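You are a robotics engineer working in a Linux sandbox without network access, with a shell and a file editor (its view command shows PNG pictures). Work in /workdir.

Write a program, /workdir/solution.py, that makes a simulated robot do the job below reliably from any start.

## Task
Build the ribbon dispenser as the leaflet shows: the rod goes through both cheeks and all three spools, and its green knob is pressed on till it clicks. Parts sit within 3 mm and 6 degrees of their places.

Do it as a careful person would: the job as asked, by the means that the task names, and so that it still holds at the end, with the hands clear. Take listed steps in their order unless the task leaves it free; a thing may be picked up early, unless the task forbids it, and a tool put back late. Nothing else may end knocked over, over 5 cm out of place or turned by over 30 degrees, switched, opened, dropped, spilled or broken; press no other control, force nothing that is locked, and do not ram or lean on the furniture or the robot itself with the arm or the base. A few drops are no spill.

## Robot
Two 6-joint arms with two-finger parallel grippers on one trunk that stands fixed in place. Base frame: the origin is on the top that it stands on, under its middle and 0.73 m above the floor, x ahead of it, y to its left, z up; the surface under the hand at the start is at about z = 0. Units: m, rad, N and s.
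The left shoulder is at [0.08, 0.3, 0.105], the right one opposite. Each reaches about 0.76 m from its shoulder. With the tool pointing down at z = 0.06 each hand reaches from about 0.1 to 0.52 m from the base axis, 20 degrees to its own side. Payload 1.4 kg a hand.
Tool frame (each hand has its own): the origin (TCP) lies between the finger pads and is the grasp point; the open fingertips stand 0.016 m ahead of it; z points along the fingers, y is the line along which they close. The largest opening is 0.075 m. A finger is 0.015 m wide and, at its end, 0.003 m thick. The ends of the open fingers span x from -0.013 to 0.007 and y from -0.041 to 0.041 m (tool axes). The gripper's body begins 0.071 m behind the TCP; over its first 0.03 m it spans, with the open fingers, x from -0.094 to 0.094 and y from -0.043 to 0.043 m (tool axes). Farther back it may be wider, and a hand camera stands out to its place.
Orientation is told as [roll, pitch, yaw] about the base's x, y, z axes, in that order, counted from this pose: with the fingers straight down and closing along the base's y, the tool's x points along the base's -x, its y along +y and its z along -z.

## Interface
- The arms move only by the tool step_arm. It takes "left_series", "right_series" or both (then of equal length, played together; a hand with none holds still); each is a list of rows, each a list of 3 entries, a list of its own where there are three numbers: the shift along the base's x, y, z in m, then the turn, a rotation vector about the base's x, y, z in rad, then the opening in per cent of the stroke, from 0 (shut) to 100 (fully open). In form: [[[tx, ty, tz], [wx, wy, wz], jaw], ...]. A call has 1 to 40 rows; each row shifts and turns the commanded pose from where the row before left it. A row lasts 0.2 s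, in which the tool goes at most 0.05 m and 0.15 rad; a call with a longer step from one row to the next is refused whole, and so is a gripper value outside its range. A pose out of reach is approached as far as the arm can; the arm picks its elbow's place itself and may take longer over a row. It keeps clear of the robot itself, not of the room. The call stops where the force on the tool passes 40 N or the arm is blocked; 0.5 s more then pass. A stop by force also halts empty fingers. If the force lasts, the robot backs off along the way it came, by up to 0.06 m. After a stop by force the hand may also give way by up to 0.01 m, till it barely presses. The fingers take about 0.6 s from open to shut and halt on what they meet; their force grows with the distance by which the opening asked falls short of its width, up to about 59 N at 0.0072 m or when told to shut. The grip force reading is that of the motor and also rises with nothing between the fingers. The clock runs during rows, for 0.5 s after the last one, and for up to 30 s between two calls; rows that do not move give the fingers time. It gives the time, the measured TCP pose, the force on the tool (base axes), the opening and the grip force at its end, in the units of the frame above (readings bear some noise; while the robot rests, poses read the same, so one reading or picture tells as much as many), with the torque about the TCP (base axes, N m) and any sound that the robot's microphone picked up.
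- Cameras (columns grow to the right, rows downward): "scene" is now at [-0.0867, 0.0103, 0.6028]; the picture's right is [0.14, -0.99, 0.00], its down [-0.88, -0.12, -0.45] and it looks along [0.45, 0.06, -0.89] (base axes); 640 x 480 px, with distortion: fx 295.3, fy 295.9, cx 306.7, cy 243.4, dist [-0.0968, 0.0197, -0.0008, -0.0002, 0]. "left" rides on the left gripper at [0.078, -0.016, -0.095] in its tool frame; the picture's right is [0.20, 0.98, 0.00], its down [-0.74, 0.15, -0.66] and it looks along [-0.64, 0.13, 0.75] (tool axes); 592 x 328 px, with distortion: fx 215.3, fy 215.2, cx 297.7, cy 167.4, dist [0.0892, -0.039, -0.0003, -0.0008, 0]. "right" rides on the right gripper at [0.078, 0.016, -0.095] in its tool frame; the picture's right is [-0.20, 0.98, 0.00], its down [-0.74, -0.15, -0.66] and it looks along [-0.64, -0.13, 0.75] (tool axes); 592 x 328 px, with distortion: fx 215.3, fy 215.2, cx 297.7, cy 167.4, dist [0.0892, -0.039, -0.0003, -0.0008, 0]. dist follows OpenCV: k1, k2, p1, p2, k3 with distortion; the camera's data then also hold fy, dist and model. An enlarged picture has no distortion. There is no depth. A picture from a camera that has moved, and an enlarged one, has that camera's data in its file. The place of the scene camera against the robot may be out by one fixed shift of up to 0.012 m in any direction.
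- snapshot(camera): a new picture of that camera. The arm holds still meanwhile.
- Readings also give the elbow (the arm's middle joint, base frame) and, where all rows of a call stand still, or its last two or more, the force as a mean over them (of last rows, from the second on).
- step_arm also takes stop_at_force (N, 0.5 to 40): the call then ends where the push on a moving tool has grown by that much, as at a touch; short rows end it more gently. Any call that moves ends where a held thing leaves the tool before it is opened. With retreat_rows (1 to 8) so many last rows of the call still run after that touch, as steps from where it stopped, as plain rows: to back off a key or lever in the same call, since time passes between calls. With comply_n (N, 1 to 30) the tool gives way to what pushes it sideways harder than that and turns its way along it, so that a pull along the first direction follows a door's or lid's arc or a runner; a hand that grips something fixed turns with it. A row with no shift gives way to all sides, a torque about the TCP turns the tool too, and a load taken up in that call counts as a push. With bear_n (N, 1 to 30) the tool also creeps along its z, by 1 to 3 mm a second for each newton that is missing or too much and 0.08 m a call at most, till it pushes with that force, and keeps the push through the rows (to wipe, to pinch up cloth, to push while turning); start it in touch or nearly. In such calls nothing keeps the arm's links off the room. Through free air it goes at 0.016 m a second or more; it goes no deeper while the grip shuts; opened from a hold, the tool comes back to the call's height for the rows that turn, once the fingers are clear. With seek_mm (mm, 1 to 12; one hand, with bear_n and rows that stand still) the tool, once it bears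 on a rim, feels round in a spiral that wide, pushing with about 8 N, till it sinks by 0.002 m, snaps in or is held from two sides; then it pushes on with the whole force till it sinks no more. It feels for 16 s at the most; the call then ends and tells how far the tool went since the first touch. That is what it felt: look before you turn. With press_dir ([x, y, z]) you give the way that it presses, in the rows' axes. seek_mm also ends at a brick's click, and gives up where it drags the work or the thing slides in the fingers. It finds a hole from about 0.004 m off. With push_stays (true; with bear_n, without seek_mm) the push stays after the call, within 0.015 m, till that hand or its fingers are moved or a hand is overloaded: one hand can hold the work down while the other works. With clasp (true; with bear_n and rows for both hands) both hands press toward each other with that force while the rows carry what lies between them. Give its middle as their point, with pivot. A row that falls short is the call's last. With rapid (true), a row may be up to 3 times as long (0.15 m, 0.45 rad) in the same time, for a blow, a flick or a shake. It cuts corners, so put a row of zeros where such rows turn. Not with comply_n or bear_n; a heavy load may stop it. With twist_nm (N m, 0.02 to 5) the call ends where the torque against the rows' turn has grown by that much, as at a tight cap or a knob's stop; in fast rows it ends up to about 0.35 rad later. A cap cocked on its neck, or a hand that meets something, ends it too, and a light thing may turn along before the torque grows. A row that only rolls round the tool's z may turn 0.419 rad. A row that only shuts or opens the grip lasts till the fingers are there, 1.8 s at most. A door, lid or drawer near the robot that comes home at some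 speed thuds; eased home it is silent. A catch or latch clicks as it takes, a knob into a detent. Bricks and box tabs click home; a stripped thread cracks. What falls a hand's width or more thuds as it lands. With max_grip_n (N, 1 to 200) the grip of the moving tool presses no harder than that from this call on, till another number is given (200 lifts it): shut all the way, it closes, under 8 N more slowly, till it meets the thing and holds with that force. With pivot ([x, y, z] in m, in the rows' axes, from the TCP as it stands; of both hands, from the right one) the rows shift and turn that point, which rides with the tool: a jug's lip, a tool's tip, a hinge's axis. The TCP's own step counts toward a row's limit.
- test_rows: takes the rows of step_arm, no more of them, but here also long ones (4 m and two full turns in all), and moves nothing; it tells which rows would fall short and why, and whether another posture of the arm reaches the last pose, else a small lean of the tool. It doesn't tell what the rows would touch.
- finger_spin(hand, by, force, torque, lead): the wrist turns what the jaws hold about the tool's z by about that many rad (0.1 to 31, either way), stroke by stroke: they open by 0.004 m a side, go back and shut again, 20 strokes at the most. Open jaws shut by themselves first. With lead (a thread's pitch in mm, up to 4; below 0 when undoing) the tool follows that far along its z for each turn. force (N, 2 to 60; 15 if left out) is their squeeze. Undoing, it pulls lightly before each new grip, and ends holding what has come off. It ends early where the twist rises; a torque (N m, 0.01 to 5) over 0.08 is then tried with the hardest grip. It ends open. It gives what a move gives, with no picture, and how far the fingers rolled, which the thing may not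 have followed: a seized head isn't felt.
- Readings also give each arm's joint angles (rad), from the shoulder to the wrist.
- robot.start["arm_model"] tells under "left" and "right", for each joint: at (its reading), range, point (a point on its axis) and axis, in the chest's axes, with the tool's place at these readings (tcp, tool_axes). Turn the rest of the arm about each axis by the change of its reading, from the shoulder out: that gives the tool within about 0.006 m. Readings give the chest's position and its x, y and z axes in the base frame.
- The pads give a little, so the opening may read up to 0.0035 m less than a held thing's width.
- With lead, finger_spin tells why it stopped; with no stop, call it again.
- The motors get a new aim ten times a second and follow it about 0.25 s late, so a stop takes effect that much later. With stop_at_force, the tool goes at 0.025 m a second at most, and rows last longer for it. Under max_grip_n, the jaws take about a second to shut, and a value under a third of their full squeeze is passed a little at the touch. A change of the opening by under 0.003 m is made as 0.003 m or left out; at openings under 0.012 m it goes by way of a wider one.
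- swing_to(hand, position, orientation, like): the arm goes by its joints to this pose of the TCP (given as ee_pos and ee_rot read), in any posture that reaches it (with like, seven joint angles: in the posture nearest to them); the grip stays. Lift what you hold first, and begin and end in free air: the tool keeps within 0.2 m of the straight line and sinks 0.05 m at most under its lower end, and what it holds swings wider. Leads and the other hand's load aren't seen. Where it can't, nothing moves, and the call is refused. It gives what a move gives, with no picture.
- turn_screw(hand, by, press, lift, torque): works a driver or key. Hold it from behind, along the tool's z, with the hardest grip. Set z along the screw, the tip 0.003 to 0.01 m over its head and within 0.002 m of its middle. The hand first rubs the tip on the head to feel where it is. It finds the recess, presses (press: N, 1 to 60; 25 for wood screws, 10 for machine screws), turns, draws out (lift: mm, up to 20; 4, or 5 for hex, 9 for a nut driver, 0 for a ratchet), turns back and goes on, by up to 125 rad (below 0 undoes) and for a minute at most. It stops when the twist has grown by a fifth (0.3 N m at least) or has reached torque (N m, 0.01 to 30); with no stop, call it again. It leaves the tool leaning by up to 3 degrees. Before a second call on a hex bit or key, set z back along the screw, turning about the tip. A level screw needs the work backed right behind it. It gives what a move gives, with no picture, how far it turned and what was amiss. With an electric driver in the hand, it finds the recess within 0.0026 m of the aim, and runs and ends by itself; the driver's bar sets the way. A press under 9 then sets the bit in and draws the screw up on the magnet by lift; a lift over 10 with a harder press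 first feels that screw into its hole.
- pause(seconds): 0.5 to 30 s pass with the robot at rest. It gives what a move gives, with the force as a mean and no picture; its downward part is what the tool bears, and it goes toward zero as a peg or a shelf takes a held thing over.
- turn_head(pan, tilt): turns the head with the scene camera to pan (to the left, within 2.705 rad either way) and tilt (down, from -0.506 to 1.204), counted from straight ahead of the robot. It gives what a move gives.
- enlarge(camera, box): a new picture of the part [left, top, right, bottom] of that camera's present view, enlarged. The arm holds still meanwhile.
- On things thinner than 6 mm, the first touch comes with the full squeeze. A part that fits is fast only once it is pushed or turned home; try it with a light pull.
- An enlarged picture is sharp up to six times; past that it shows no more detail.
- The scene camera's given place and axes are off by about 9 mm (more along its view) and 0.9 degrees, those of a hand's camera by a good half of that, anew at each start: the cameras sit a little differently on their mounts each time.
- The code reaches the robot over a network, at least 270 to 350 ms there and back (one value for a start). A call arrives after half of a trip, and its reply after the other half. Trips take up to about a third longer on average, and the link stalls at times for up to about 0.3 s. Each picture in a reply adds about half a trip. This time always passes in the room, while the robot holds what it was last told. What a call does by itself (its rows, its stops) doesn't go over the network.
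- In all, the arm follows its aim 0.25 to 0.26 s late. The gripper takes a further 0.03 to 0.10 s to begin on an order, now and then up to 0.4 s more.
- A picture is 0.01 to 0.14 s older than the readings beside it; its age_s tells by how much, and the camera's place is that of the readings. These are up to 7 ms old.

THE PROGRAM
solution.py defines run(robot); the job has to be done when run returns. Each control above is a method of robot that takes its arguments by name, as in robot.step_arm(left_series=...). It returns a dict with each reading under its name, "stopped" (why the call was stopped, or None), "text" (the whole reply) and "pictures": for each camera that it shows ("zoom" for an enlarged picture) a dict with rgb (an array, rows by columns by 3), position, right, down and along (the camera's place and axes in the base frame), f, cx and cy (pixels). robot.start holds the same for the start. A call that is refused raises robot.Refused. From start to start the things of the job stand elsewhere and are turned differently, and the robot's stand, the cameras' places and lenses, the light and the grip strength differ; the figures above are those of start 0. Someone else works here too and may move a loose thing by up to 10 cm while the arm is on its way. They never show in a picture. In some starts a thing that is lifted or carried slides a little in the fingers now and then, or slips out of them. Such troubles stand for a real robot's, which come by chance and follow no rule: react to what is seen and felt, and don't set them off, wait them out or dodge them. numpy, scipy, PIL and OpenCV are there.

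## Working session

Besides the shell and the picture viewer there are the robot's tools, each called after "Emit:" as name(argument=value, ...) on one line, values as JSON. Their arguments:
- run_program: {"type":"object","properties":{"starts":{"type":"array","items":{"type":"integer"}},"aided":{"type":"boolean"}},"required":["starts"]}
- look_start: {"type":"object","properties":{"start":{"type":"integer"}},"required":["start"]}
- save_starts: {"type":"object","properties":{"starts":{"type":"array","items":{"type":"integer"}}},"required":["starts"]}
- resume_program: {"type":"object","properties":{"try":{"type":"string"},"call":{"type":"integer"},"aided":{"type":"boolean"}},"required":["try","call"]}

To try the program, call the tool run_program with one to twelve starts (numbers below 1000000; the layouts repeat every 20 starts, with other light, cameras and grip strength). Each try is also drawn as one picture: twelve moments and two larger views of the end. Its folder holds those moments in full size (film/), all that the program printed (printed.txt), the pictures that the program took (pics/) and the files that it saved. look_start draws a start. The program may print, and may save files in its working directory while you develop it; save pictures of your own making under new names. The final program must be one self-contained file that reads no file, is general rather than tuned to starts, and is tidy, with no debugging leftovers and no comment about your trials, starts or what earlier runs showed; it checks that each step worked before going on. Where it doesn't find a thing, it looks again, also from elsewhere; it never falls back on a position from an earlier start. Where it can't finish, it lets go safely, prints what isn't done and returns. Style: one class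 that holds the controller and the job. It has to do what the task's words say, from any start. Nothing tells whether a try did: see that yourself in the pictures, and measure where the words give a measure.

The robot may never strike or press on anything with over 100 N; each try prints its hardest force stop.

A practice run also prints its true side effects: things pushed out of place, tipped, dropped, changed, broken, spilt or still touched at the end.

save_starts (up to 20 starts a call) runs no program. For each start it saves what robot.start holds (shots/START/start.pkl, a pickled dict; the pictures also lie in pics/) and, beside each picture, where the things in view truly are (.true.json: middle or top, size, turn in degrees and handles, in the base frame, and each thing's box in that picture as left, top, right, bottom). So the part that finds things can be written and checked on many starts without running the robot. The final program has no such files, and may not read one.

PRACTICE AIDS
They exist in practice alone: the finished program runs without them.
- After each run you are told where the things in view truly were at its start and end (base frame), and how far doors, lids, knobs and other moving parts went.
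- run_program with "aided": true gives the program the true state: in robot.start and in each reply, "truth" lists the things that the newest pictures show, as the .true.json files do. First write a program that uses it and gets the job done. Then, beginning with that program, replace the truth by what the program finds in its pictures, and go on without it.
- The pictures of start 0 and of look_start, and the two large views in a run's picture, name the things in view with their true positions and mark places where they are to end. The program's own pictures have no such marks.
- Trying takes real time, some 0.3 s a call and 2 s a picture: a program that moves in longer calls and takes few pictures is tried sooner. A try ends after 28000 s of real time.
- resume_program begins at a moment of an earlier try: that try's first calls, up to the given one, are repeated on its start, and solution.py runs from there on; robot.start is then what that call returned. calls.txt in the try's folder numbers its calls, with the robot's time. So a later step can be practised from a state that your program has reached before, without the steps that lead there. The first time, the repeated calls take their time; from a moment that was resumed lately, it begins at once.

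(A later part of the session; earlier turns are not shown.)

```bash
cd /workdir && cat src/g_control.py | head -520
```

```text
# ---------------------------------------------------------------- the robot at work

class DispenserBuilder:
    """Keeps a model of the hands and the parts, fits it to what the cameras see and moves by it."""

    def __init__(self, robot):
        self.robot, self.reading = robot, robot.start
        self.shapes, self.things = all_shapes(), {}
        self.grips = {name: grips(name) for name in ("base", *PLACES)}
        self.hands, self.cameras, self.lost, self.barred = {}, {}, {}, {}
        self.overview, self.rack_drawn, self.clicked = None, False, False
        for name in HANDS:
            hand = self.hands[name] = body(name + " hand", None, None, self.read_pose(name), UNSIGHTED)
            hand.arm = arm_model(robot.start["arm_model"][name], robot.start["chest position"])
            hand.links = body(name + " arm", None, None, frame(), slack(0, 0))
            hand.errors, hand.sighted, hand.opening, hand.load, hand.grip = np.zeros(9), frame(), STROKE, None, None
            hand.command, hand.sag, hand.push, hand.side = hand.local, np.zeros(6), np.zeros(3), np.sign(hand.local[1, 3])
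        for name, picture in robot.start["pictures"].items():
            camera = self.cameras[name] = body(name, None, self.hands.get(name), camera_pose(picture), slack(0, 0))
            camera.picture, camera.table = picture, table_colour(picture["rgb"])
        shoulders = [hand.arm.points[0] for hand in self.hands.values()]
        self.stand = body("stand", stand_shape(shoulders), None, frame(), slack(0, 0))
        self.columns = np.array([np.zeros(3), *shoulders]) * [1, 1, 0]
        self.follow_readings()

    # ------------------------------------------------------------ readings and motion

    def read_pose(self, hand):
        axes = Rotation.from_euler("xyz", self.reading[hand + "_ee_rot"]).as_matrix() @ DOWN
        return frame(self.reading[hand + "_ee_pos"], axes)

    def angles(self, hand):
        return np.array(self.reading[hand + "_joint angles"])[JOINTS]

    def gap(self, hand):
        return self.reading[hand + "_finger_gap"]

    def error_effect(self, hand, angles):
        """How offsets of the six joints and of the arm's foot move the tool away from its reading."""
        return np.c_[forward(self.hands[hand].arm, angles[None])[1][0], np.eye(6, 3)]

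    def follow_readings(self):
        for name, hand in self.hands.items():
            error = self.error_effect(name, self.angles(name)) @ hand.errors
            hand.local = hand.expected = nudge(self.read_pose(name), error)
            travel = np.linalg.norm(twist_to(hand.sighted, hand.local) * np.repeat([3, 0.6], 3))
            hand.slack = UNSIGHTED * min(0.35 + travel, 1)
            hand.shape = hand_shape(self.gap(name), self.cameras[name].local)
            hand.links.shape = arm_shape(hand.arm, self.angles(name))

    def learn_errors(self, name):
        """Puts what a fit has shown of a hand's true pose down to the errors of its arm."""
        hand, effect = self.hands[name], self.error_effect(name, self.angles(name))
        spread = effect * np.r_[[1.0 * DEG] * 6, [2 * MM] * 3] ** 2
        hand.errors = hand.errors + spread.T @ np.linalg.solve(spread @ effect.T, twist_to(hand.expected, hand.local))
        note("   hand", name, show(twist_to(hand.expected, hand.local)), "error", show(twist_to(self.read_pose(name), hand.local)), self.angles(name).tolist(), "%.1f" % (hand.slack[0] / MM))
        hand.expected = hand.sighted = hand.local

    def aims(self, hand, poses):
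        """The commands at which the tool truly comes to rest in these poses, pushing with the hand's set force."""
        gripper, read = self.hands[hand], poses
        for _ in range(3):
            angles, margin = solve_arm(gripper.arm, read)
            angles[margin < -0.3] = self.angles(hand)
            read = [nudge(pose, -self.error_effect(hand, row) @ gripper.errors) for pose, row in zip(poses, angles)]
        free, jacobian, _ = forward(gripper.arm, angles)
        angles = np.clip(angles + gripper.push @ jacobian[:, :3] / STIFFNESS, *(gripper.arm.limits + [0.04, -0.04]).T)
        strained = forward(gripper.arm, angles)[0]
        return [nudge(pose, twist_to(a, b) - gripper.sag) for pose, a, b in zip(read, free, strained)]

    def commands(self, hand, path, pace, shake):
        """Commands that lead through these poses at pace metres a row; a fading shake frees the joints' friction."""
        poses = [self.hands[hand].command]
        for goal in self.aims(hand, path) if path else []:
            last, twist = poses[-1], twist_to(poses[-1], goal)
            count = 1 + int(max(np.linalg.norm(twist[:3]) / pace, np.linalg.norm(twist[3:]) / min(0.14, 12 * pace)))
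            poses += [nudge(last, twist * (k + 1) / count) for k in range(count)]
        if shake:
            poses += poses[-1:] * 5
            quiver = self.error_effect(hand, self.angles(hand))[:, :6] @ [1, 1, -1, 1, 1, 1] * shake
            sizes = [(-1) ** k * min(k, 1, (len(poses) - 1 - k) / 5) for k in range(len(poses))]
            poses = [nudge(pose, size * quiver) for pose, size in zip(poses, sizes)]
        return poses

    def rows(self, hand, poses):
        steps = [twist_to(*pair).tolist() for pair in zip(poses, poses[1:] or poses)]
        return [[step[:3], step[3:], float(100 * self.hands[hand].opening / STROKE)] for step in steps]

    def move(self, paths, pace=0.03, shake=0.0, **options):
        """Leads one hand or both along their paths; tells whether they went all the way."""
        series = {}
        for name, path in paths.items():
            poses = self.commands(name, path, pace, shake)
            series[name + "_series"], self.hands[name].command = self.rows(name, poses), poses[-1]
        length = max(map(len, series.values()))
        for rows in series.values():
            rows += [[[0, 0, 0], [0, 0, 0], rows[-1][2]]] * (length - len(rows))
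        for first in range(0, length, 40):
            self.reading = self.robot.step_arm(**{key: rows[first:first + 40] for key, rows in series.items()}, **options)
            short = self.reading["stopped"] or "out of reach" in self.reading["text"]
            if short:
                for name in paths:
                    self.hands[name].command = self.read_pose(name)
                break
        self.follow_readings()
        return not short

    def route(self, hand, goal, height=0.115):
        """Up, over by the joints at a safe height, and down to the goal."""
        arm, start = self.hands[hand].arm, self.hands[hand].local
        ends = []
        for pose in (start, goal):
            lifts = np.linspace(max(height - pose[2, 3], 0), 0, 8)
            angles, margin = solve_arm(arm, [raised(pose, lift) for lift in lifts])
            ends.append(angles[np.argmax(np.minimum(margin, 0.03))])
        way = forward(arm, np.linspace(*ends, 2 + int(np.abs(ends[1] - ends[0]).max() / 0.13)))[0]
        lowest = np.array([apply(pose, self.bulk(hand, STROKE))[:, 2].min() for pose in way])
        floor = np.minimum(np.linspace(way[0, 2, 3], way[-1, 2, 3], len(way)), height) - 0.02
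        return [*map(raised, way, np.maximum(floor - lowest, 0)), goal]

    def meets_body(self, hand, goal):
        """Whether the arm would meet the robot itself on its way to this pose, or to one a little nearer to its body."""
        key = hand, goal.round(4).tobytes()
        if key not in self.barred:
            inward = unit(min(self.columns - goal[:3, 3] * [1, 1, 0], key=np.linalg.norm))
            *way, above, goal = self.route(hand, nudge(goal, np.r_[6 * MM * inward, 0, 0, 0]))
            way = [*way[::2], above, raised(goal, HOVER), goal]
            rows = self.rows(hand, [self.hands[hand].command, *self.aims(hand, way)])
            self.barred[key] = "would meet" in self.robot.test_rows(**{hand + "_series": rows})["text"]
        return self.barred[key]

    def park(self, *hands):
        paths = {}
        for hand in hands:
            side = self.hands[hand].side
            goal = frame(self.hands[hand].arm.points[0] * [1, 1, 0] + [0.15, 0.11 * side, 0.13], tool_axes(10 * side, 0))
            if np.linalg.norm(twist_to(self.hands[hand].local, goal)[:3]) > 0.02:
                paths[hand] = self.route(hand, goal)
        if paths:
            self.move(paths, 0.045)

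    def watch(self, hand):
        """Brings a free hand to where its camera looks along the base from that hand's end."""
        gripper, middle = self.hands[hand], where(self.things["base"])[:3, 3]
        busy = np.clip((self.hands[other_hand(hand)].local[1, 3] - middle[1]) * gripper.side, 0, 0.08)
        spot = np.array([max(middle[0], 0.27), middle[1] + (0.21 + busy) * gripper.side, 0.115])
        goal = frame(spot, tool_axes(heading(middle - spot) / DEG, 25))
        gripper.opening = STROKE
        if np.linalg.norm(twist_to(gripper.local, goal)[:3]) > 0.03:
            self.go(hand, self.route(hand, goal), 0.04)

    # ------------------------------------------------------------ looking

    def scene(self):
        robot = [part for hand in self.hands.values() for part in (hand, hand.links)]
        return [*self.things.values(), *robot, self.stand]

    def view(self, camera, points=None, margin=0.015):
        """A new picture, enlarged round the points if there are any."""
        if points is None:
            picture = self.robot.snapshot(camera=camera)["pictures"][camera]
        else:
            box = zoom_box(self.cameras[camera], points, margin)
            picture = self.robot.enlarge(camera=camera, box=box)["pictures"]["zoom"]
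        return make_view(picture, self.cameras[camera])

    def calibrate(self, pan):
        """Finds how the hands' cameras sit by their own fingers, and the scene camera by the plates under the arms."""
        scene_camera = self.cameras["scene"]
        self.robot.turn_head(pan=pan, tilt=float(88 * DEG - np.arctan(235 / scene_camera.picture["f"])))
        self.park(*HANDS)
        picture = self.robot.snapshot(camera="scene")["pictures"]["scene"]
        scene_camera.table = table_colour(picture["rgb"])
        attach(scene_camera, None, camera_pose(picture), slack(10, 0.6))
        views = [make_view(picture, scene_camera)]
        search(views, [self.stand], [self.stand], scene_camera, slack(12, 0.5), (5, 3, 2))
        refine(views, [self.stand], [self.stand], (10, 6, 4))
        ends = self.stand.shape.edges[:, :3]
        self.stand.views = [self.view("scene", ends[side * ends[:, 1] > 0], 0.03) for side in (1, -1)]
        refine(self.stand.views, [self.stand], [self.stand], (20, 10, 5, 3))
        for name, hand in self.hands.items():
            camera = self.cameras[name]
            camera.slack = slack(4, 0.3)
            views = [self.view(name, apply(hand.local, [[0, -0.05, 0], [0, 0.05, 0]]), 0.025)]
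            search(views, [hand], [hand], camera, camera.slack)
            refine(views, [hand], [hand])
            attach(camera, hand, where(camera), slack(0, 0))

    def family(self, root):
        return [thing for thing in self.things.values() if rides_on(thing, root)]

    def fit_board(self, board, guess, turns, view):
        """Fits a board, with what it bears, from a guess turned in each way; tells how much the best fit shows."""
        family, fits = self.family(board), []
        for turn in [*turns, turns[0]]:
            for thing in family:
                thing.local = thing.expected
            board.local = guess @ frame(axes=rot(Z * turn * DEG))
            search([view], family, self.scene(), board, SHIFTED)
            board.expected = board.local
            refine([view], family, self.scene(), free=family)
            fits.append((np.mean([thing.seen for thing in family]), [thing.local for thing in family]))
            if fits[-1][0] == max(fit[0] for fit in fits):
                guess = board.local @ frame(axes=rot(-Z * turn * DEG))
        share, places = max(fits, key=lambda fit: fit[0])
        for thing, place in zip(family, places):
            thing.local = place
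        board.expected = board.local
        note("try", board.name, np.array([f[0] for f in fits]), versus(board))
        return share

    def find_board(self, board, camera):
        """Looks for a board on the whole table; gives the enlarged view in which it fits best, if any does."""
        others = [where(other)[:3, 3] for other in self.things.values() if other.name in BOARDS and other is not board]
        fits, family = [(0.45, None, [])], self.family(board)
        for guess in board_guesses(self.view(camera), board.name) + [board.local] * (self.overview is not None):
            if max(fit[0] for fit in fits) < 0.6 and all(np.linalg.norm(guess[:3, 3] - other) > 0.05 for other in others):
                board.local = guess
                view = self.view(camera, np.vstack([corners(thing) for thing in family]), 0.025)
                fits.append((self.fit_board(board, guess, (0, 90 if board.name == "rack" else 180), view), view, remember(family)))
        _, view, found = max(fits, key=lambda fit: fit[0])
        restore(found)
        return view

    def survey(self):
        """Finds the base and the holders with their parts, then fixes the scene camera's place by all of them."""
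        self.things, views = {}, list(self.stand.views)
        for name in BOARDS:
            board = self.things[name] = body(name, self.shapes[name], None, frame(), ON_TABLE)
            for part, (holder, place, play) in WAITING.items():
                if holder == name:
                    self.things[part] = body(part, self.shapes[part], board, frame(np.array(place) * MM), play)
            views.append(self.find_board(board, "scene"))
            if views[-1] is None:
                raise RuntimeError(f"the {name} is not in sight")
        refine(views, [self.stand, *self.things.values()], self.scene(), (5, 4, 3, 2.5))
        note(fit_report(views[2:], list(self.things.values()), self.scene()))
        for thing in [self.cameras["scene"], *(self.things[name] for name in BOARDS)]:
            thing.expected = thing.local
        self.cameras["scene"].slack, self.overview = slack(0, 0), self.view("scene")

    def lock_part(self, views, part):
        """Fits one part: a held one may have slid down, a loose one may lie nearer to the scene camera or farther."""
        shifts, sight = [], unit(where(part)[:3, 3] - where(self.cameras["scene"])[:3, 3])
        if part.parent is None:
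            shifts = [sight * depth * MM for depth in (-8, 8, -16, 16, -24, 24, -32)]
        elif part.parent.name in HANDS:
            shifts = [-Z * drop * MM for drop in range(3, 22, 3)]
        lock_on(views, [part], self.scene(), part, [width * part.slack for width in (1, 2.5, 1, 2.5, 4)], shifts)
        part.expected = part.local

    def look(self, cameras, root, *parts):
        """Fits a thing with all that it bears, these parts and the hands whose cameras are used to new pictures."""
        roots, scene = [root] + [part for part in parts if part.parent is None], self.scene()
< truncated lines 257-266 >
            view.share = share_seen(*standing)
            if view.share < 0.42:
                note("BLIND", fit_report([view], standing, scene))
                restore(before)
        least = 0.55 if min(view.share for view in views) < 0.42 else 0
        views = [view for view in views if view.share > least]
        hands = [view.camera.name for view in views if view.camera.name in HANDS]
        if len(cameras) - len(views) > bool(hands):
            self.follow_readings()
            raise RuntimeError(f"the {root.name} is not where it was")
        for part in parts:
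            self.lock_part(views, part)
        refine(views, things, scene, (4, 3, 2.5), things + [self.hands[hand] for hand in hands])
        note(fit_report(views, things, scene))
        for hand in hands:
            self.learn_errors(hand)
        if root.name in BOARDS:
            root.local = level(root.local)
        root.expected = root.local
        for part in parts:
            if share_seen(part) < 0.35:
                raise RuntimeError(f"the {part.name} is not where it was")

    def lose(self, part):
        """Takes a part out of the model till it is found again."""
        self.lost.setdefault(part.name, where(part))
        attach(part, None, frame(-9 * Z), TUMBLED)

    def fit_seated(self, part, camera, holder, place, play):
        """Tries a part in a seat, or shifted along it; gives the fit's quality and what the part then is attached by."""
        attach(part, holder, where(holder) @ place, play)
        view, scene = self.view(camera, corners(part), 0.03), self.scene()
        lock_on([view], [part], scene, part, [play * [stretch, 1, 1, 1, 1, 1] for stretch in (2, 4, 4)] + [3 * play] * 2)
        free = clearance(corners(part), [other for other in self.family(holder) if other.name in SPOOLS and other is not part])
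        quality = fit_quality(view, part, scene) * (free > -3 * MM or part.name == "rod")
        if np.abs(part.local - place)[1:3, 3].max() < 3 * MM and part.local[0, 0] > np.cos(6 * DEG):
            return quality + 0.1, holder, where(part), play
        return quality, None, where(part), play

    def find_part(self, part, camera):
        """Looks for a lost part in its seats, and wherever its colour has newly turned up; tells whether it was found."""
        (holder, place, play), base, last = WAITING[part.name], self.things["base"], self.lost[part.name]
        spots = part_guesses(self.view(camera), self.overview, part.name, last[:3, 3], self.scene())
        spots.insert(2, np.r_[last[:2, 3], 0.02])
        along = (inverse(where(base)) @ last)[0, 3] if part.name == "rod" else PLACES[part.name]
        fits = [self.fit_seated(part, camera, self.things[holder], frame(np.array(place) * MM), play),
                self.fit_seated(part, camera, base, frame((along, 0, AXIS)), SEATED[part.name])]
        note("   seats", part.name, np.array([fit[0] for fit in fits]))
        while spots and max(fit[0] for fit in fits) < 0.62:
            view = self.view(camera, spots[:1], 0.17 if part.name == "rod" else 0.065)
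            quality, pose = fit_loose(view, self.overview, part, self.scene(), spots.pop(0))
            note(fit_report([view], [part], self.scene()), quality)
            fits.append((quality, None, pose, TUMBLED))
        quality, *attachment = max(fits, key=lambda fit: fit[0])
        attach(part, *attachment)
        note("FOUND", part.name, camera, round(quality, 2), part.parent and part.parent.name, where(part)[:3, 3] / MM, where(part)[2, :3], versus(part, 99))
        if quality < 0.42:
            self.lose(part)
        elif part.parent is None:
            lay(part)
        return quality >= 0.42

    def lookouts(self):
        """Cameras to search with: first with the arms drawn back, then with one arm after the other over the table."""
        yield "scene"
        for name, hand in self.hands.items():
            for x, y, yaw in ((0.33, 0.16, -55), (0.36, 0.3, 0)):
                self.go(name, self.route(name, frame((x, y * hand.side, 0.15), tool_axes(yaw * hand.side, 5))), 0.04)
                yield name
            yield "scene"
            self.park(name)

    def find(self, thing):
        """Searches for a thing from one place after another; only an empty holder may stay unfound."""
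        finder, before = self.find_board if thing.name in BOARDS else self.find_part, remember(self.family(thing))
        if not any(finder(thing, camera) for camera in self.lookouts()):
            restore(before)
            if thing.name in ("base", *PLACES) or len(before) > 1:
                raise RuntimeError(f"the {thing.name} is not in sight")
        self.lost.pop(thing.name, None)
        self.park(*HANDS)

    def strays(self):
        """The things that are not seen where they were left, those to be looked for first at the front."""
        roots, shares = [thing for thing in self.things.values() if thing.parent is None and thing.name not in self.lost], {}
        for root in roots:
            try:
                self.look(["scene"], root)
                shares[root.name] = max(root.seen, share_seen(*self.family(root)))
            except RuntimeError:
                shares[root.name] = 0.0
        names = [name for name in BOARDS if shares[name] < 0.6] + list(self.lost)
        for name in reversed(PLACES):
            threaded = name not in ("rod", "knob") and self.rod_entered() and self.rod_tip()[0] * MM < PLACES[name]
            if not threaded and (shares.get(name, 1) < 0.5 or share_seen(self.things[name]) < 0.35):
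                names.append(name)
        return names

    def take_stock(self):
        """Checks with the arms drawn back that everything is where it was left, and looks for what is not."""
        self.park(*HANDS)
        sought = []
        while strays := [name for name in self.strays() if name not in sought]:
            sought.append(strays[0])
            if strays[0] in PLACES:
                self.lose(self.things[strays[0]])
            self.find(self.things[strays[0]])
        if all(self.things[name].parent is not None for name in PLACES):
            self.overview = self.view("scene")

    # ------------------------------------------------------------ handling parts

    def easiest(self, hand, name, poses, grip, opening, room=MM / 2):
        """Of these poses of a part, the one at which the hand best manages this grip: its cost and its index."""
        arm, tools = self.hands[hand].arm, np.array(poses) @ grip.pose
        lean, tilt = np.arcsin(np.abs(tools[:, 2, 1]).clip(0, 1)) / DEG, np.arctan2(-tools[:, 2, 0], -tools[:, 2, 2]) / DEG
        upright = np.flatnonzero((lean < (25 if len(poses) > 2 else 45)) & (np.abs(tilt) < 62))
        if not len(upright):
            return np.inf, None
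        angles, margin = solve_arm(arm, [backed(tool, lift) for tool in tools[upright] for lift in (0, HOVER)])
        margin = margin.reshape(-1, 2).min(1)
        cost = np.abs(tilt[upright] - grip.tilt) / 40 + lean[upright] / 15 + 2 * ramp(margin, 0.35, 0.05) ** 2 + \
            0.5 * ramp(angles[::2, 2], 2.2, 2.6)
        others = [thing for thing in self.things.values() if not rides_on(thing, self.things[name])] + [self.stand]
        for k in np.argsort(cost):
            if margin[k] > 0.06 and clearance(apply(tools[upright[k]], self.bulk(hand, opening)), others) > room:
                return cost[k], upright[k]
        return np.inf, None

    def bulk(self, hand, opening):
        if (hand, opening) not in self.shapes:
            self.shapes[hand, opening] = hand_points(opening, self.cameras[hand].local)
        return self.shapes[hand, opening]

    def takes(self, name, start, hands, final):
        """The ways to take a part from this pose; where room is short, the fingers open less and may brush things."""
        starts, ways = equivalents(name, start), []
        for hand in hands:
            for grip in [grip for grip in self.grips[name] if grip.final or not final]:
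                for spare, room, extra in ((22, 0.5, 0), (8, -2, 2.5)):
                    opening = min(grip.width + spare * MM, STROKE)
                    cost, first = self.easiest(hand, name, starts, grip, opening, room * MM)
                    if cost < np.inf:
                        ways.append(SimpleNamespace(cost=cost + extra + grip.cost, hand=hand, grip=grip, opening=opening,
                                                    start=starts[first], turn=inverse(start) @ starts[first]))
                        break
        return ways

    def best_carry(self, name, takes, goal):
        """Of these ways to take a part, the easiest one that also brings it to this pose, if there is one."""
        goals, carries = equivalents(name, goal), []
        for take in takes:
            cost, last = self.easiest(take.hand, name, goals, take.grip, take.grip.width + 0.005, -MM / 2)
            if cost < np.inf:
                carries.append(SimpleNamespace(**{**vars(take), "cost": take.cost + 2 * cost, "goal": goals[last]}))
        for carry in sorted(carries, key=lambda carry: carry.cost):
            if not any(self.meets_body(carry.hand, pose @ carry.grip.pose) for pose in (carry.start, carry.goal)):
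                return carry
        return None

    def holds(self, hand):
        return self.hands[hand].load is not None and self.gap(hand) > 0.4 * self.hands[hand].grip.width

    def go(self, hand, path, pace=0.03, **options):
        """Moves a hand and makes sure that it got there with its load."""
        arrived = self.move({hand: path}, pace, **options)
        if self.hands[hand].load is not None and not self.holds(hand):
            raise RuntimeError(f"the {self.hands[hand].load.name} has left the hand")
        if not arrived or path and np.linalg.norm(twist_to(self.hands[hand].local, path[-1])[:3]) > 0.02:
            raise RuntimeError(f"the {hand} hand did not get to its place")

    def settle(self, hand, pose, shake=0.014):
        """Brings a hand to rest and learns how far from its command it hangs."""
        self.go(hand, [pose], 0.006, shake=shake)
        sag = np.clip(twist_to(self.hands[hand].command, self.read_pose(hand)), -MOST_SAG, MOST_SAG)
        self.hands[hand].sag += (0.6 if shake else 0.45) * (sag - self.hands[hand].sag)
        note("   sag", show(self.hands[hand].sag), "miss", show(twist_to(pose, self.hands[hand].local)))

    def set_fingers(self, hand, opening, **options):
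        self.hands[hand].opening = opening
        self.move({hand: []}, **options)

    def grasp(self, name, carry):
        """Shuts the fingers on a part, which they centre and square between them."""
        thing, hand, grip = self.things[name], self.hands[carry.hand], carry.grip
        self.set_fingers(carry.hand, 0, max_grip_n=200 if name in ("rod", "knob") else 40)
        if abs(self.gap(carry.hand) - grip.width + MM) > 4 * MM:
            raise RuntimeError(f"the fingers missed the {name}")
        hand.load, hand.grip, hand.source = thing, grip, (thing.parent, thing.local @ carry.turn)
        held = inverse(hand.local) @ where(thing) @ carry.turn
        held = frame(axes=turn_between((held @ grip.pose)[:3, 1], Y)) @ held
        held[1, 3] -= (held @ grip.pose)[1, 3]
        closing = np.abs(grip.pose[:3, 1]) > 0.5
        turn = np.where(closing, 2 if name == "knob" else 5, grip.play) * [name in (*CHEEKS, "base"), 1, 1]
        attach(thing, hand, hand.local @ held, slack(np.where(closing, 0.5, 3), turn))

    def pick(self, name, carry):
        """Takes hold of a part. A grip counts as less easy each time it is tried, so that others get their turn."""
        thing, hand, grip = self.things[name], self.hands[carry.hand], carry.grip
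        root, above = lineage(thing)[-1], 6 * MM * (name == "knob")
        landmark = min([root] + [self.things[board] for board in BOARDS], key=lambda other: np.linalg.norm(
            twist_to(root.local, other.local)[:3]) + 0.16 * (other.name not in BOARDS))

        def aim(distance):
            return backed(where(thing) @ carry.turn @ grip.pose, distance)

        hand.opening, grip.cost = STROKE, grip.cost + 0.4
        self.go(carry.hand, self.route(carry.hand, aim(HOVER + 0.015)), 0.04)
        self.settle(carry.hand, aim(HOVER + 0.015))
        self.look(["scene", carry.hand], landmark, *[thing] * (thing is not landmark))
        hand.opening = carry.opening
        self.go(carry.hand, [aim(HOVER), aim(above)], 0.006)
        self.look([carry.hand], root)
        self.go(carry.hand, [aim(above)], 0.006, shake=0.009)
        if above:
            self.set_fingers(carry.hand, grip.width + 3 * MM)
        while above > -6 * MM and (excess := twist_to(aim(0), hand.local)[2]) > 1.5 * MM:
            above -= excess
            self.go(carry.hand, [aim(above)], 0.002)
        note("   grasp", name, show(twist_to(aim(0), hand.local)), above / MM)
        self.grasp(name, carry)

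    def tool_for(self, hand, pose):
        """The tool's pose that brings its load to this pose."""
        return pose @ inverse(self.hands[hand].load.local)

    def release(self, *hands):
        """Eases the hands off their loads, opens them a little and draws them up."""
        self.move({hand: [self.hands[hand].local] for hand in hands}, 0.004)
        for hand in hands:
            self.hands[hand].opening, self.hands[hand].load = min(self.gap(hand) + 0.008, STROKE), None
        self.move({hand: [] for hand in hands})
        self.move({hand: [backed(self.hands[hand].local, HOVER + 0.01)] for hand in hands}, 0.012)

    # ------------------------------------------------------------ the job

    def draw_rack_out(self):
        """Where a cheek stands too near the robot's body to be taken, draws the rack a little away by the other one."""
        rack, cheeks = self.things["rack"], [self.things[name] for name in CHEEKS]

        def room(cheek, shift=0):
            return (np.linalg.norm((self.columns - where(cheek)[:3, 3] - shift)[:, :2], axis=1) - BARRED_ZONES).min()

        if self.rack_drawn or any(cheek.parent is not rack for cheek in cheeks) or min(map(room, cheeks)) > 0:
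            return
        outline = apply(raised(rack.local, 0.003), rack.shape.edges[:, :3] * [1.1, 1.1, 1])
        others = [thing for thing in self.things.values() if not rides_on(thing, rack)]
        shifts = [length * rot(Z * yaw * DEG) @ X for length in (0.02, 0.034) for yaw in range(0, 360, 10)]
        shift = max(shifts, key=lambda step: min(room(cheek, step) for cheek in cheeks) +
                    10 * min(clearance(outline + step, others), 0))
        handle = max(cheeks, key=room)
        carry = self.best_carry(handle.name, self.takes(handle.name, where(handle), HANDS, True), where(handle))
        note("RACK", [room(cheek) for cheek in cheeks], shift, [room(cheek, shift) for cheek in cheeks], carry and carry.hand)
        if carry:
```

```bash
cd /workdir && sed -n 253,270p src/g_control.py; echo ......; sed -n 520,800p src/g_control.py
```

```text
    def look(self, cameras, root, *parts):
        """Fits a thing with all that it bears, these parts and the hands whose cameras are used to new pictures."""
        roots, scene = [root] + [part for part in parts if part.parent is None], self.scene()
        standing = [thing for each in roots for thing in self.family(each)]
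        things = standing + [part for part in parts if not any(rides_on(part, each) for each in roots)]
        views = [self.view(camera, np.vstack([corners(thing) for thing in things])) for camera in cameras]
        for view in views:
            hand, before = view.camera.parent, remember([*self.hands.values(), *standing])
            if hand is None:
                for each in roots:
                    lock_on([view], self.family(each), scene, each, [3 * each.slack] * 2)
            else:
                lock_on([view], standing, scene, hand, [hand.slack / 2, hand.slack] * 3)
            view.share = share_seen(*standing)
            if view.share < 0.42:
                note("BLIND", fit_report([view], standing, scene))
                restore(before)
......
        if carry:
            hand = self.hands[carry.hand]
            self.pick(handle.name, carry)
            attach(handle, rack, rack.local @ hand.source[1], IN_SLOT)
            rack.local = rack.expected = frame(shift) @ rack.local
            hand.load, self.rack_drawn = None, True
            self.go(carry.hand, [frame(shift + MM * Z) @ hand.local], 0.004)
            self.release(carry.hand)
            self.take_stock()

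    def obstacles(self, names):
        """Boxes round the head's pole and round those of these things that stand on the table beside the base."""
        found = [(np.zeros(2), 0.0, np.array([0.045, 0.045]), 0.3)]
        for root in [self.things[name] for name in names if self.things[name].parent is None and name != "base"]:
            yaw = heading(root.local[:3, 0])
            points = np.vstack([corners(thing) for thing in self.family(root)]) @ rot(Z * yaw)
            low, high = points.min(0), points.max(0)
            found.append(((rot(Z * yaw) @ (low + high))[:2] / 2, yaw, (high - low)[:2] / 2, high[2]))
        return found

    def base_move(self, start, end, obstacles):
        """The hand, grip and way that bring the base to its work place, or as near it as one grip can."""
        carries, short = [], wrap(end[2] - start[2])
        for turn in (short, short - np.sign(short) * 2 * np.pi):
            way, tops = base_way(start, np.r_[end[:2], start[2] + turn], obstacles)
            lift = np.clip(tops[tops < 0.2].max(initial=0) + 0.012, 0.03, 0.085)
            poses = [frame((x, y, lift), rot(Z * yaw)) for x, y, yaw in [start, *way]]
            for take in self.takes("base", self.things["base"].local, HANDS, True):
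                margin = np.minimum.accumulate(solve_arm(self.hands[take.hand].arm, np.array(poses) @ take.grip.pose)[1])
                stops = np.flatnonzero((margin[1:] > 0.1) & ((tops == 0) | (np.arange(len(way)) == len(way) - 1)))
                for last in stops[-1:]:
                    rest = np.abs(way[last] - way[-1]) @ [10, 10, 1]
                    take.cost = 0.2 * take.cost + 10 * (rest > 1e-6) + rest + 0.3 * abs(turn) + 20 * lift - \
                        min(margin[last + 1], 0.4)
                    take.poses = poses[:last + 2]
                    carries.append(take)
        for carry in sorted(carries, key=lambda carry: carry.cost):
            if not self.meets_body(carry.hand, carry.start @ carry.grip.pose):
                return carry
        raise RuntimeError("the base is out of reach")

    def place_base(self):
        """Lays the base across between the arms, so that one hand can work at each of its ends."""
        base = self.things["base"]
        leeway = np.array([0.015, 0.015, 8 * DEG]) * (2 if len(self.family(base)) > 1 else 1)
        for _ in range(4):
            obstacles = self.obstacles(self.things)
            start, end = np.r_[base.local[:2, 3], heading(base.local[:3, 0])], work_place(obstacles)
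            if any((np.abs(wrap(place - start)) < leeway).all() for place in (end, work_place(self.obstacles(BOARDS)))):
                return
            carry = self.base_move(start, end, obstacles)
            note("base", start, end, carry.hand, carry.cost, carry.poses[-1][:3, 3])
            self.park(other_hand(carry.hand))
            self.pick("base", carry)
            down = raised(carry.poses[-1], -carry.poses[-1][2, 3])
            path = [carry.poses[0], *carry.poses[:0:-2][::-1]]
            self.go(carry.hand, [self.tool_for(carry.hand, pose) for pose in path], 0.018)
            self.go(carry.hand, [self.tool_for(carry.hand, raised(down, -2 * MM))], 0.006)
            attach(base, None, down, ON_TABLE)
            self.release(carry.hand)
            self.take_stock()
        raise RuntimeError("the base could not be brought between the arms")

    def in_base(self, name):
        return inverse(where(self.things["base"])) @ where(self.things[name])

    def stations(self, name):
        """Free places where a part can be put down, the best first: the holder there, if any, and the pose on it."""
        points = np.vstack([part.corners for part in self.shapes[name].solids])
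        points = np.vstack([points, (points + points[::-1]) / 2])
        for holder, place in holder_places(name):
            others = [thing for thing in self.things.values() if thing.name not in (name, holder)]
            if clearance(apply(where(self.things[holder]) @ place, points), others) > 2 * MM:
                yield self.things[holder], place
        room = table_room(self.view("scene"))
        for pose in table_places(name, points):
            if room[tuple(((apply(pose, points)[:, :2] - MAP_LOW) / CELL).astype(int).T)].min() > 0.018:
                yield None, pose

    def lift(self, name, carry):
        note("carry", name, carry.hand, carry.cost, "grip", self.grips[name].index(carry.grip) if 0 else [g is carry.grip for g in self.grips[name]].index(True), carry.opening)
        self.park(other_hand(carry.hand))
        self.pick(name, carry)
        self.go(carry.hand, [raised(self.hands[carry.hand].local, 0.02)], 0.005)

    def set_down(self, hand, holder, place):
        """Lowers the hand's load to a place on a holder or on the table till it bears there, and lets it go."""
        load = self.hands[hand].load
        self.go(hand, self.route(hand, self.tool_for(hand, raised(where(holder) @ place, HOVER)), 0.13))
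        self.settle(hand, self.tool_for(hand, raised(where(holder) @ place, HOVER - 0.01)))
        if holder is not None:
            self.look(["scene", hand], holder, load)
        pose = where(holder) @ place
        for up in np.arange(9, -16, -3) * MM:
            self.go(hand, [self.tool_for(hand, raised(pose, up))], 0.003)
            if where(load)[2, 3] > pose[2, 3] + up + 3 * MM:
                break
        attach(load, holder, pose, IN_TROUGH)
        if holder is None:
            lay(load)
        self.release(hand)

    def bring_near(self, name, goal, hands):
        """Puts a part where one of these hands can take it in a grip that suits its goal, or else nearer to that."""
        self.park(*HANDS)
        takes, plans = self.takes(name, where(self.things[name]), HANDS, False), []
        for rank, (holder, place) in zip(range(150), self.stations(name)):
            carry = self.best_carry(name, takes, where(holder) @ place)
            if carry:
                onward = self.best_carry(name, self.takes(name, carry.goal, hands, True), goal)
                plans.append((carry.cost + (onward.cost if onward else 100) + 2 * (holder is None) + 0.02 * rank, carry, holder))
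            if sum(plan[0] < 100 for plan in plans) == 10:
                break
        if not plans:
            raise RuntimeError(f"the {name} is out of reach")
        _, carry, holder = min(plans, key=lambda plan: plan[0])
        note("station", name, carry.hand, holder and holder.name, carry.goal[:3, 3] / MM, carry.goal[:3, 0], np.sort([plan[0] for plan in plans])[:6])
        self.lift(name, carry)
        self.set_down(carry.hand, holder, inverse(where(holder)) @ carry.goal)
        self.take_stock()

    def best_pass(self, name, goal):
        """The easiest way to lift a part with one hand and pass it to the other in a grip that suits its goal."""
        passes = []
        for hand, giver in self.hands.items():
            taker, tools = self.hands[other_hand(hand)], meetings(giver.side)
            margins = solve_arm(giver.arm, tools)[1]
            tools, margins = tools[margins > 0.2], margins[margins > 0.2]
            onwards = [SimpleNamespace(**{**vars(onward), "turn": turn}) for turn in equivalents(name, frame())
                       for onward in self.takes(name, goal, [other_hand(hand)], True)]
            for take in self.takes(name, where(self.things[name]), [hand], False):
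                fingers = body(hand, hand_shape(take.grip.width + 0.008, self.cameras[hand].local), None, frame(Z), None)
                for onward in onwards:
                    between = inverse(take.grip.pose) @ onward.turn @ onward.grip.pose
                    room = clearance(apply(frame(Z) @ between, self.bulk(onward.hand, onward.opening)), [fingers])
                    if room > 3 * MM:
                        margin = np.minimum(margins, solve_arm(taker.arm, tools @ between)[1])
                        facing = np.minimum(-tools[:, 1, 2] * giver.side, (tools @ between)[:, 1, 2] * giver.side)
                        cost = 4 * ramp(margin, 0.6, 0) ** 2 + 100 * (margin < 0.15) - 3 * facing + 2 * ramp(room, 0.015, 0)
                        passes.append((cost.min() + take.cost + 2 * onward.cost, take, onward, tools[cost.argmin()]))
                        note("   pass", hand, [g is take.grip for g in self.grips[name]].index(True), [g is onward.grip for g in self.grips[name]].index(True), np.array([passes[-1][0], take.cost, onward.cost, room / MM, margin[cost.argmin()], facing[cost.argmin()]])) if DEV.log is None else 0
        for _, take, onward, meeting in sorted(passes, key=lambda way: way[0]):
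            if not self.meets_body(take.hand, take.start @ take.grip.pose):
                return take, onward, meeting
        raise RuntimeError(f"the {name} is out of reach")

    def look_across(self, giver, taker):
        """Fits a part in the giving hand, and the taking hand to both, by the cameras of the two hands."""
        part, hand, scene = self.hands[giver].load, self.hands[taker], self.scene()
        views = [self.view(camera, corners(part), 0.03) for camera in (giver, taker)]
        self.lock_part(views[:1], part)
        if share_seen(part) < 0.35:
            raise RuntimeError(f"the {part.name} is not seen in the hand")
        lock_on(views[1:], [part, self.hands[giver]], scene, hand, [hand.slack / 2, hand.slack] * 3)
        refine(views, [part, *self.hands.values()], scene, (4, 3, 2.5), [part, hand])
        note(fit_report(views, [part, *self.hands.values()], scene))
        self.learn_errors(taker)

    def pass_over(self, name, seat):
        """Lifts a fallen part and takes it over with the other hand; gives that hand and the pose for its seat."""
        base = self.things["base"]
        take, onward, meeting = self.best_pass(name, where(base) @ seat)
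        taker, seat = self.hands[onward.hand], inverse(where(base)) @ onward.start

        def aim(distance):
            return backed(where(self.things[name]) @ onward.turn @ onward.grip.pose, distance)

        self.lift(name, take)
        self.go(take.hand, self.route(take.hand, meeting, 0.14))
        self.settle(take.hand, meeting)
        checkpoint(self, "held out")
        taker.opening = onward.grip.width + 0.026
        self.go(onward.hand, self.route(onward.hand, aim(0.09)))
        for distance in (0.06, 0.035):
            self.settle(onward.hand, aim(distance))
            self.look_across(take.hand, onward.hand)
        self.go(onward.hand, [aim(0.035), aim(0)], 0.005, shake=0.009)
        self.grasp(name, onward)
        taker.source = base, seat
        self.release(take.hand)
        self.go(onward.hand, [backed(taker.local, 0.05)], 0.01)
        self.park(take.hand)
        return onward.hand, seat

    def fetch(self, name, seat, hands):
        """Picks a part up in a grip that suits this pose in the base's frame; gives the hand and the pose."""
        base = self.things["base"]
        for _ in range(3):
            carry = self.best_carry(name, self.takes(name, where(self.things[name]), hands, True), where(base) @ seat)
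            if carry:
                seat = inverse(where(base)) @ carry.goal
                self.lift(name, carry)
                return carry.hand, seat
            if name in CHEEKS:
                return self.pass_over(name, seat)
            self.bring_near(name, where(base) @ seat, hands)
        raise RuntimeError(f"the {name} cannot be taken in a grip that suits its place")

    def lower_cheek(self, hand, holder, seat):
        """Sets one corner of the tab into the slot, feeling across for it, then rights the cheek and pushes it home."""
        corner = frame(np.array([0, 20, -HOLE - TAB]) * MM)
        goal, outward = where(holder) @ seat @ corner, np.sign(seat[0, 3] * seat[0, 0])

        def poses(*stops):
            return [self.tool_for(hand, goal @ frame(np.array([x * outward, y, z]) * MM, rot(-X * lean * DEG))
                                  @ inverse(corner)) for x, y, z, lean in stops]

        self.go(hand, poses((1.5, -3, 28, 9)), 0.005)
        for across in (0.5, -1.2, 2, -2.5):
            self.go(hand, poses((across, -3, 14, 9), (across, -3, 5.5, 9)), 0.002, shake=0.008)
            note("   corner", show(twist_to(frame(), inverse(goal) @ where(self.hands[hand].load) @ corner)))
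            if (inverse(goal) @ where(self.hands[hand].load) @ corner)[2, 3] < 8 * MM:
                break
        self.go(hand, poses((0, 3.5, 6, 9), (0, 3.5, 5, 3), (0, 3, 1, 1), (0, -2, -3, -1), (0, 0, -3, 0)), 0.0015, shake=0.008)

    def insert(self, hand, holder, seat, cameras):
        """Sets a cheek into a slot or a spool into its bay, and lets it go once it is seen to sit there."""
        load = self.hands[hand].load
        self.go(hand, self.route(hand, self.tool_for(hand, raised(where(holder) @ seat, HOVER + 0.005)), 0.14))
        if other_hand(hand) in cameras:
            self.watch(other_hand(hand))
        for _ in range(5):
            self.settle(hand, self.tool_for(hand, raised(where(holder) @ seat, HOVER)))
            self.look(cameras, holder, load)
            if load.name in CHEEKS:
                self.lower_cheek(hand, holder, seat)
            else:
                path = [self.tool_for(hand, raised(where(holder) @ seat, up * MM)) for up in (25, -2.5)]
                self.go(hand, path, 0.003, shake=0.008)
            self.go(hand, [self.hands[hand].local], 0.004)
            self.look(cameras, holder, load)
            miss = twist_to(where(holder) @ seat, where(load))
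            note("SEAT", load.name, show(miss))
            if np.linalg.norm(miss[:3]) < 3 * MM and miss[2] < 1.5 * MM:
                attach(load, holder, where(holder) @ seat, SEATED[load.name])
                return self.release(hand)
        raise RuntimeError(f"the {load.name} does not go into its place")

    def rod_at(self, tip, aside=(0, 0)):
        """The right tool's pose that holds the rod's tip at this x and this far aside from the axis (mm).

        The head is kept a little high: the near cheek rises with it, where a low head would lever the tip up."""
        swing = rot(np.cross(-X, [0, aside[0], aside[1] - 1.5]) * MM / ROD)
        place = frame((tip * MM + ROD, 0, AXIS + 1.7 * MM), swing @ self.hands["right"].roll)
        return self.tool_for("right", where(self.things["base"]) @ place)

    def rod_tip(self):
        """Where the rod's tip is: along the dispenser's axis and off it (mm)."""
        return (apply(self.in_base("rod"), -ROD * X) - AXIS * Z) / MM

    def slide(self, hand, pose_at, start, end, aside):
        """Leads a hand along the dispenser's axis in short steps, so that it keeps its line."""
        for x in np.linspace(start, end, 2 + int(abs(end - start) / 3))[1:]:
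            self.settle(hand, pose_at(x, aside), 0.0)

    def slide_rod(self, tip, aside=(0, 0), cameras=("scene", "left")):
        self.slide("right", self.rod_at, self.rod_tip()[0], tip, aside)
        self.look(cameras, self.things["base"], self.things["rod"])
        note("TIP", tip, aside, self.rod_tip(), self.in_base("rod")[1:3, 0] / DEG, self.things["base"].local[:2, 3] / MM)
        return self.rod_tip()[0] < tip + 3.5

    def push_rod(self):
        """Pushes the rod in hole by hole; where it misses one, it draws back and tries again a little aside."""
        hand = self.hands["right"]
        for before, behind in HOLES:
            if self.rod_tip()[0] < behind:
                continue
            for aside in PECKS:
                if self.rod_tip()[0] > before + 2:
                    self.slide_rod(before, aside)
                sag = hand.sag.copy()
                if self.slide_rod(behind, aside):
                    break
                hand.sag = sag
                self.go("right", [self.rod_at(before + 8, aside)], 0.003)
            else:
                raise RuntimeError("the rod does not go through")
        self.slide_rod(-81)

    def rod_entered(self):
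        tip = self.rod_tip()
```

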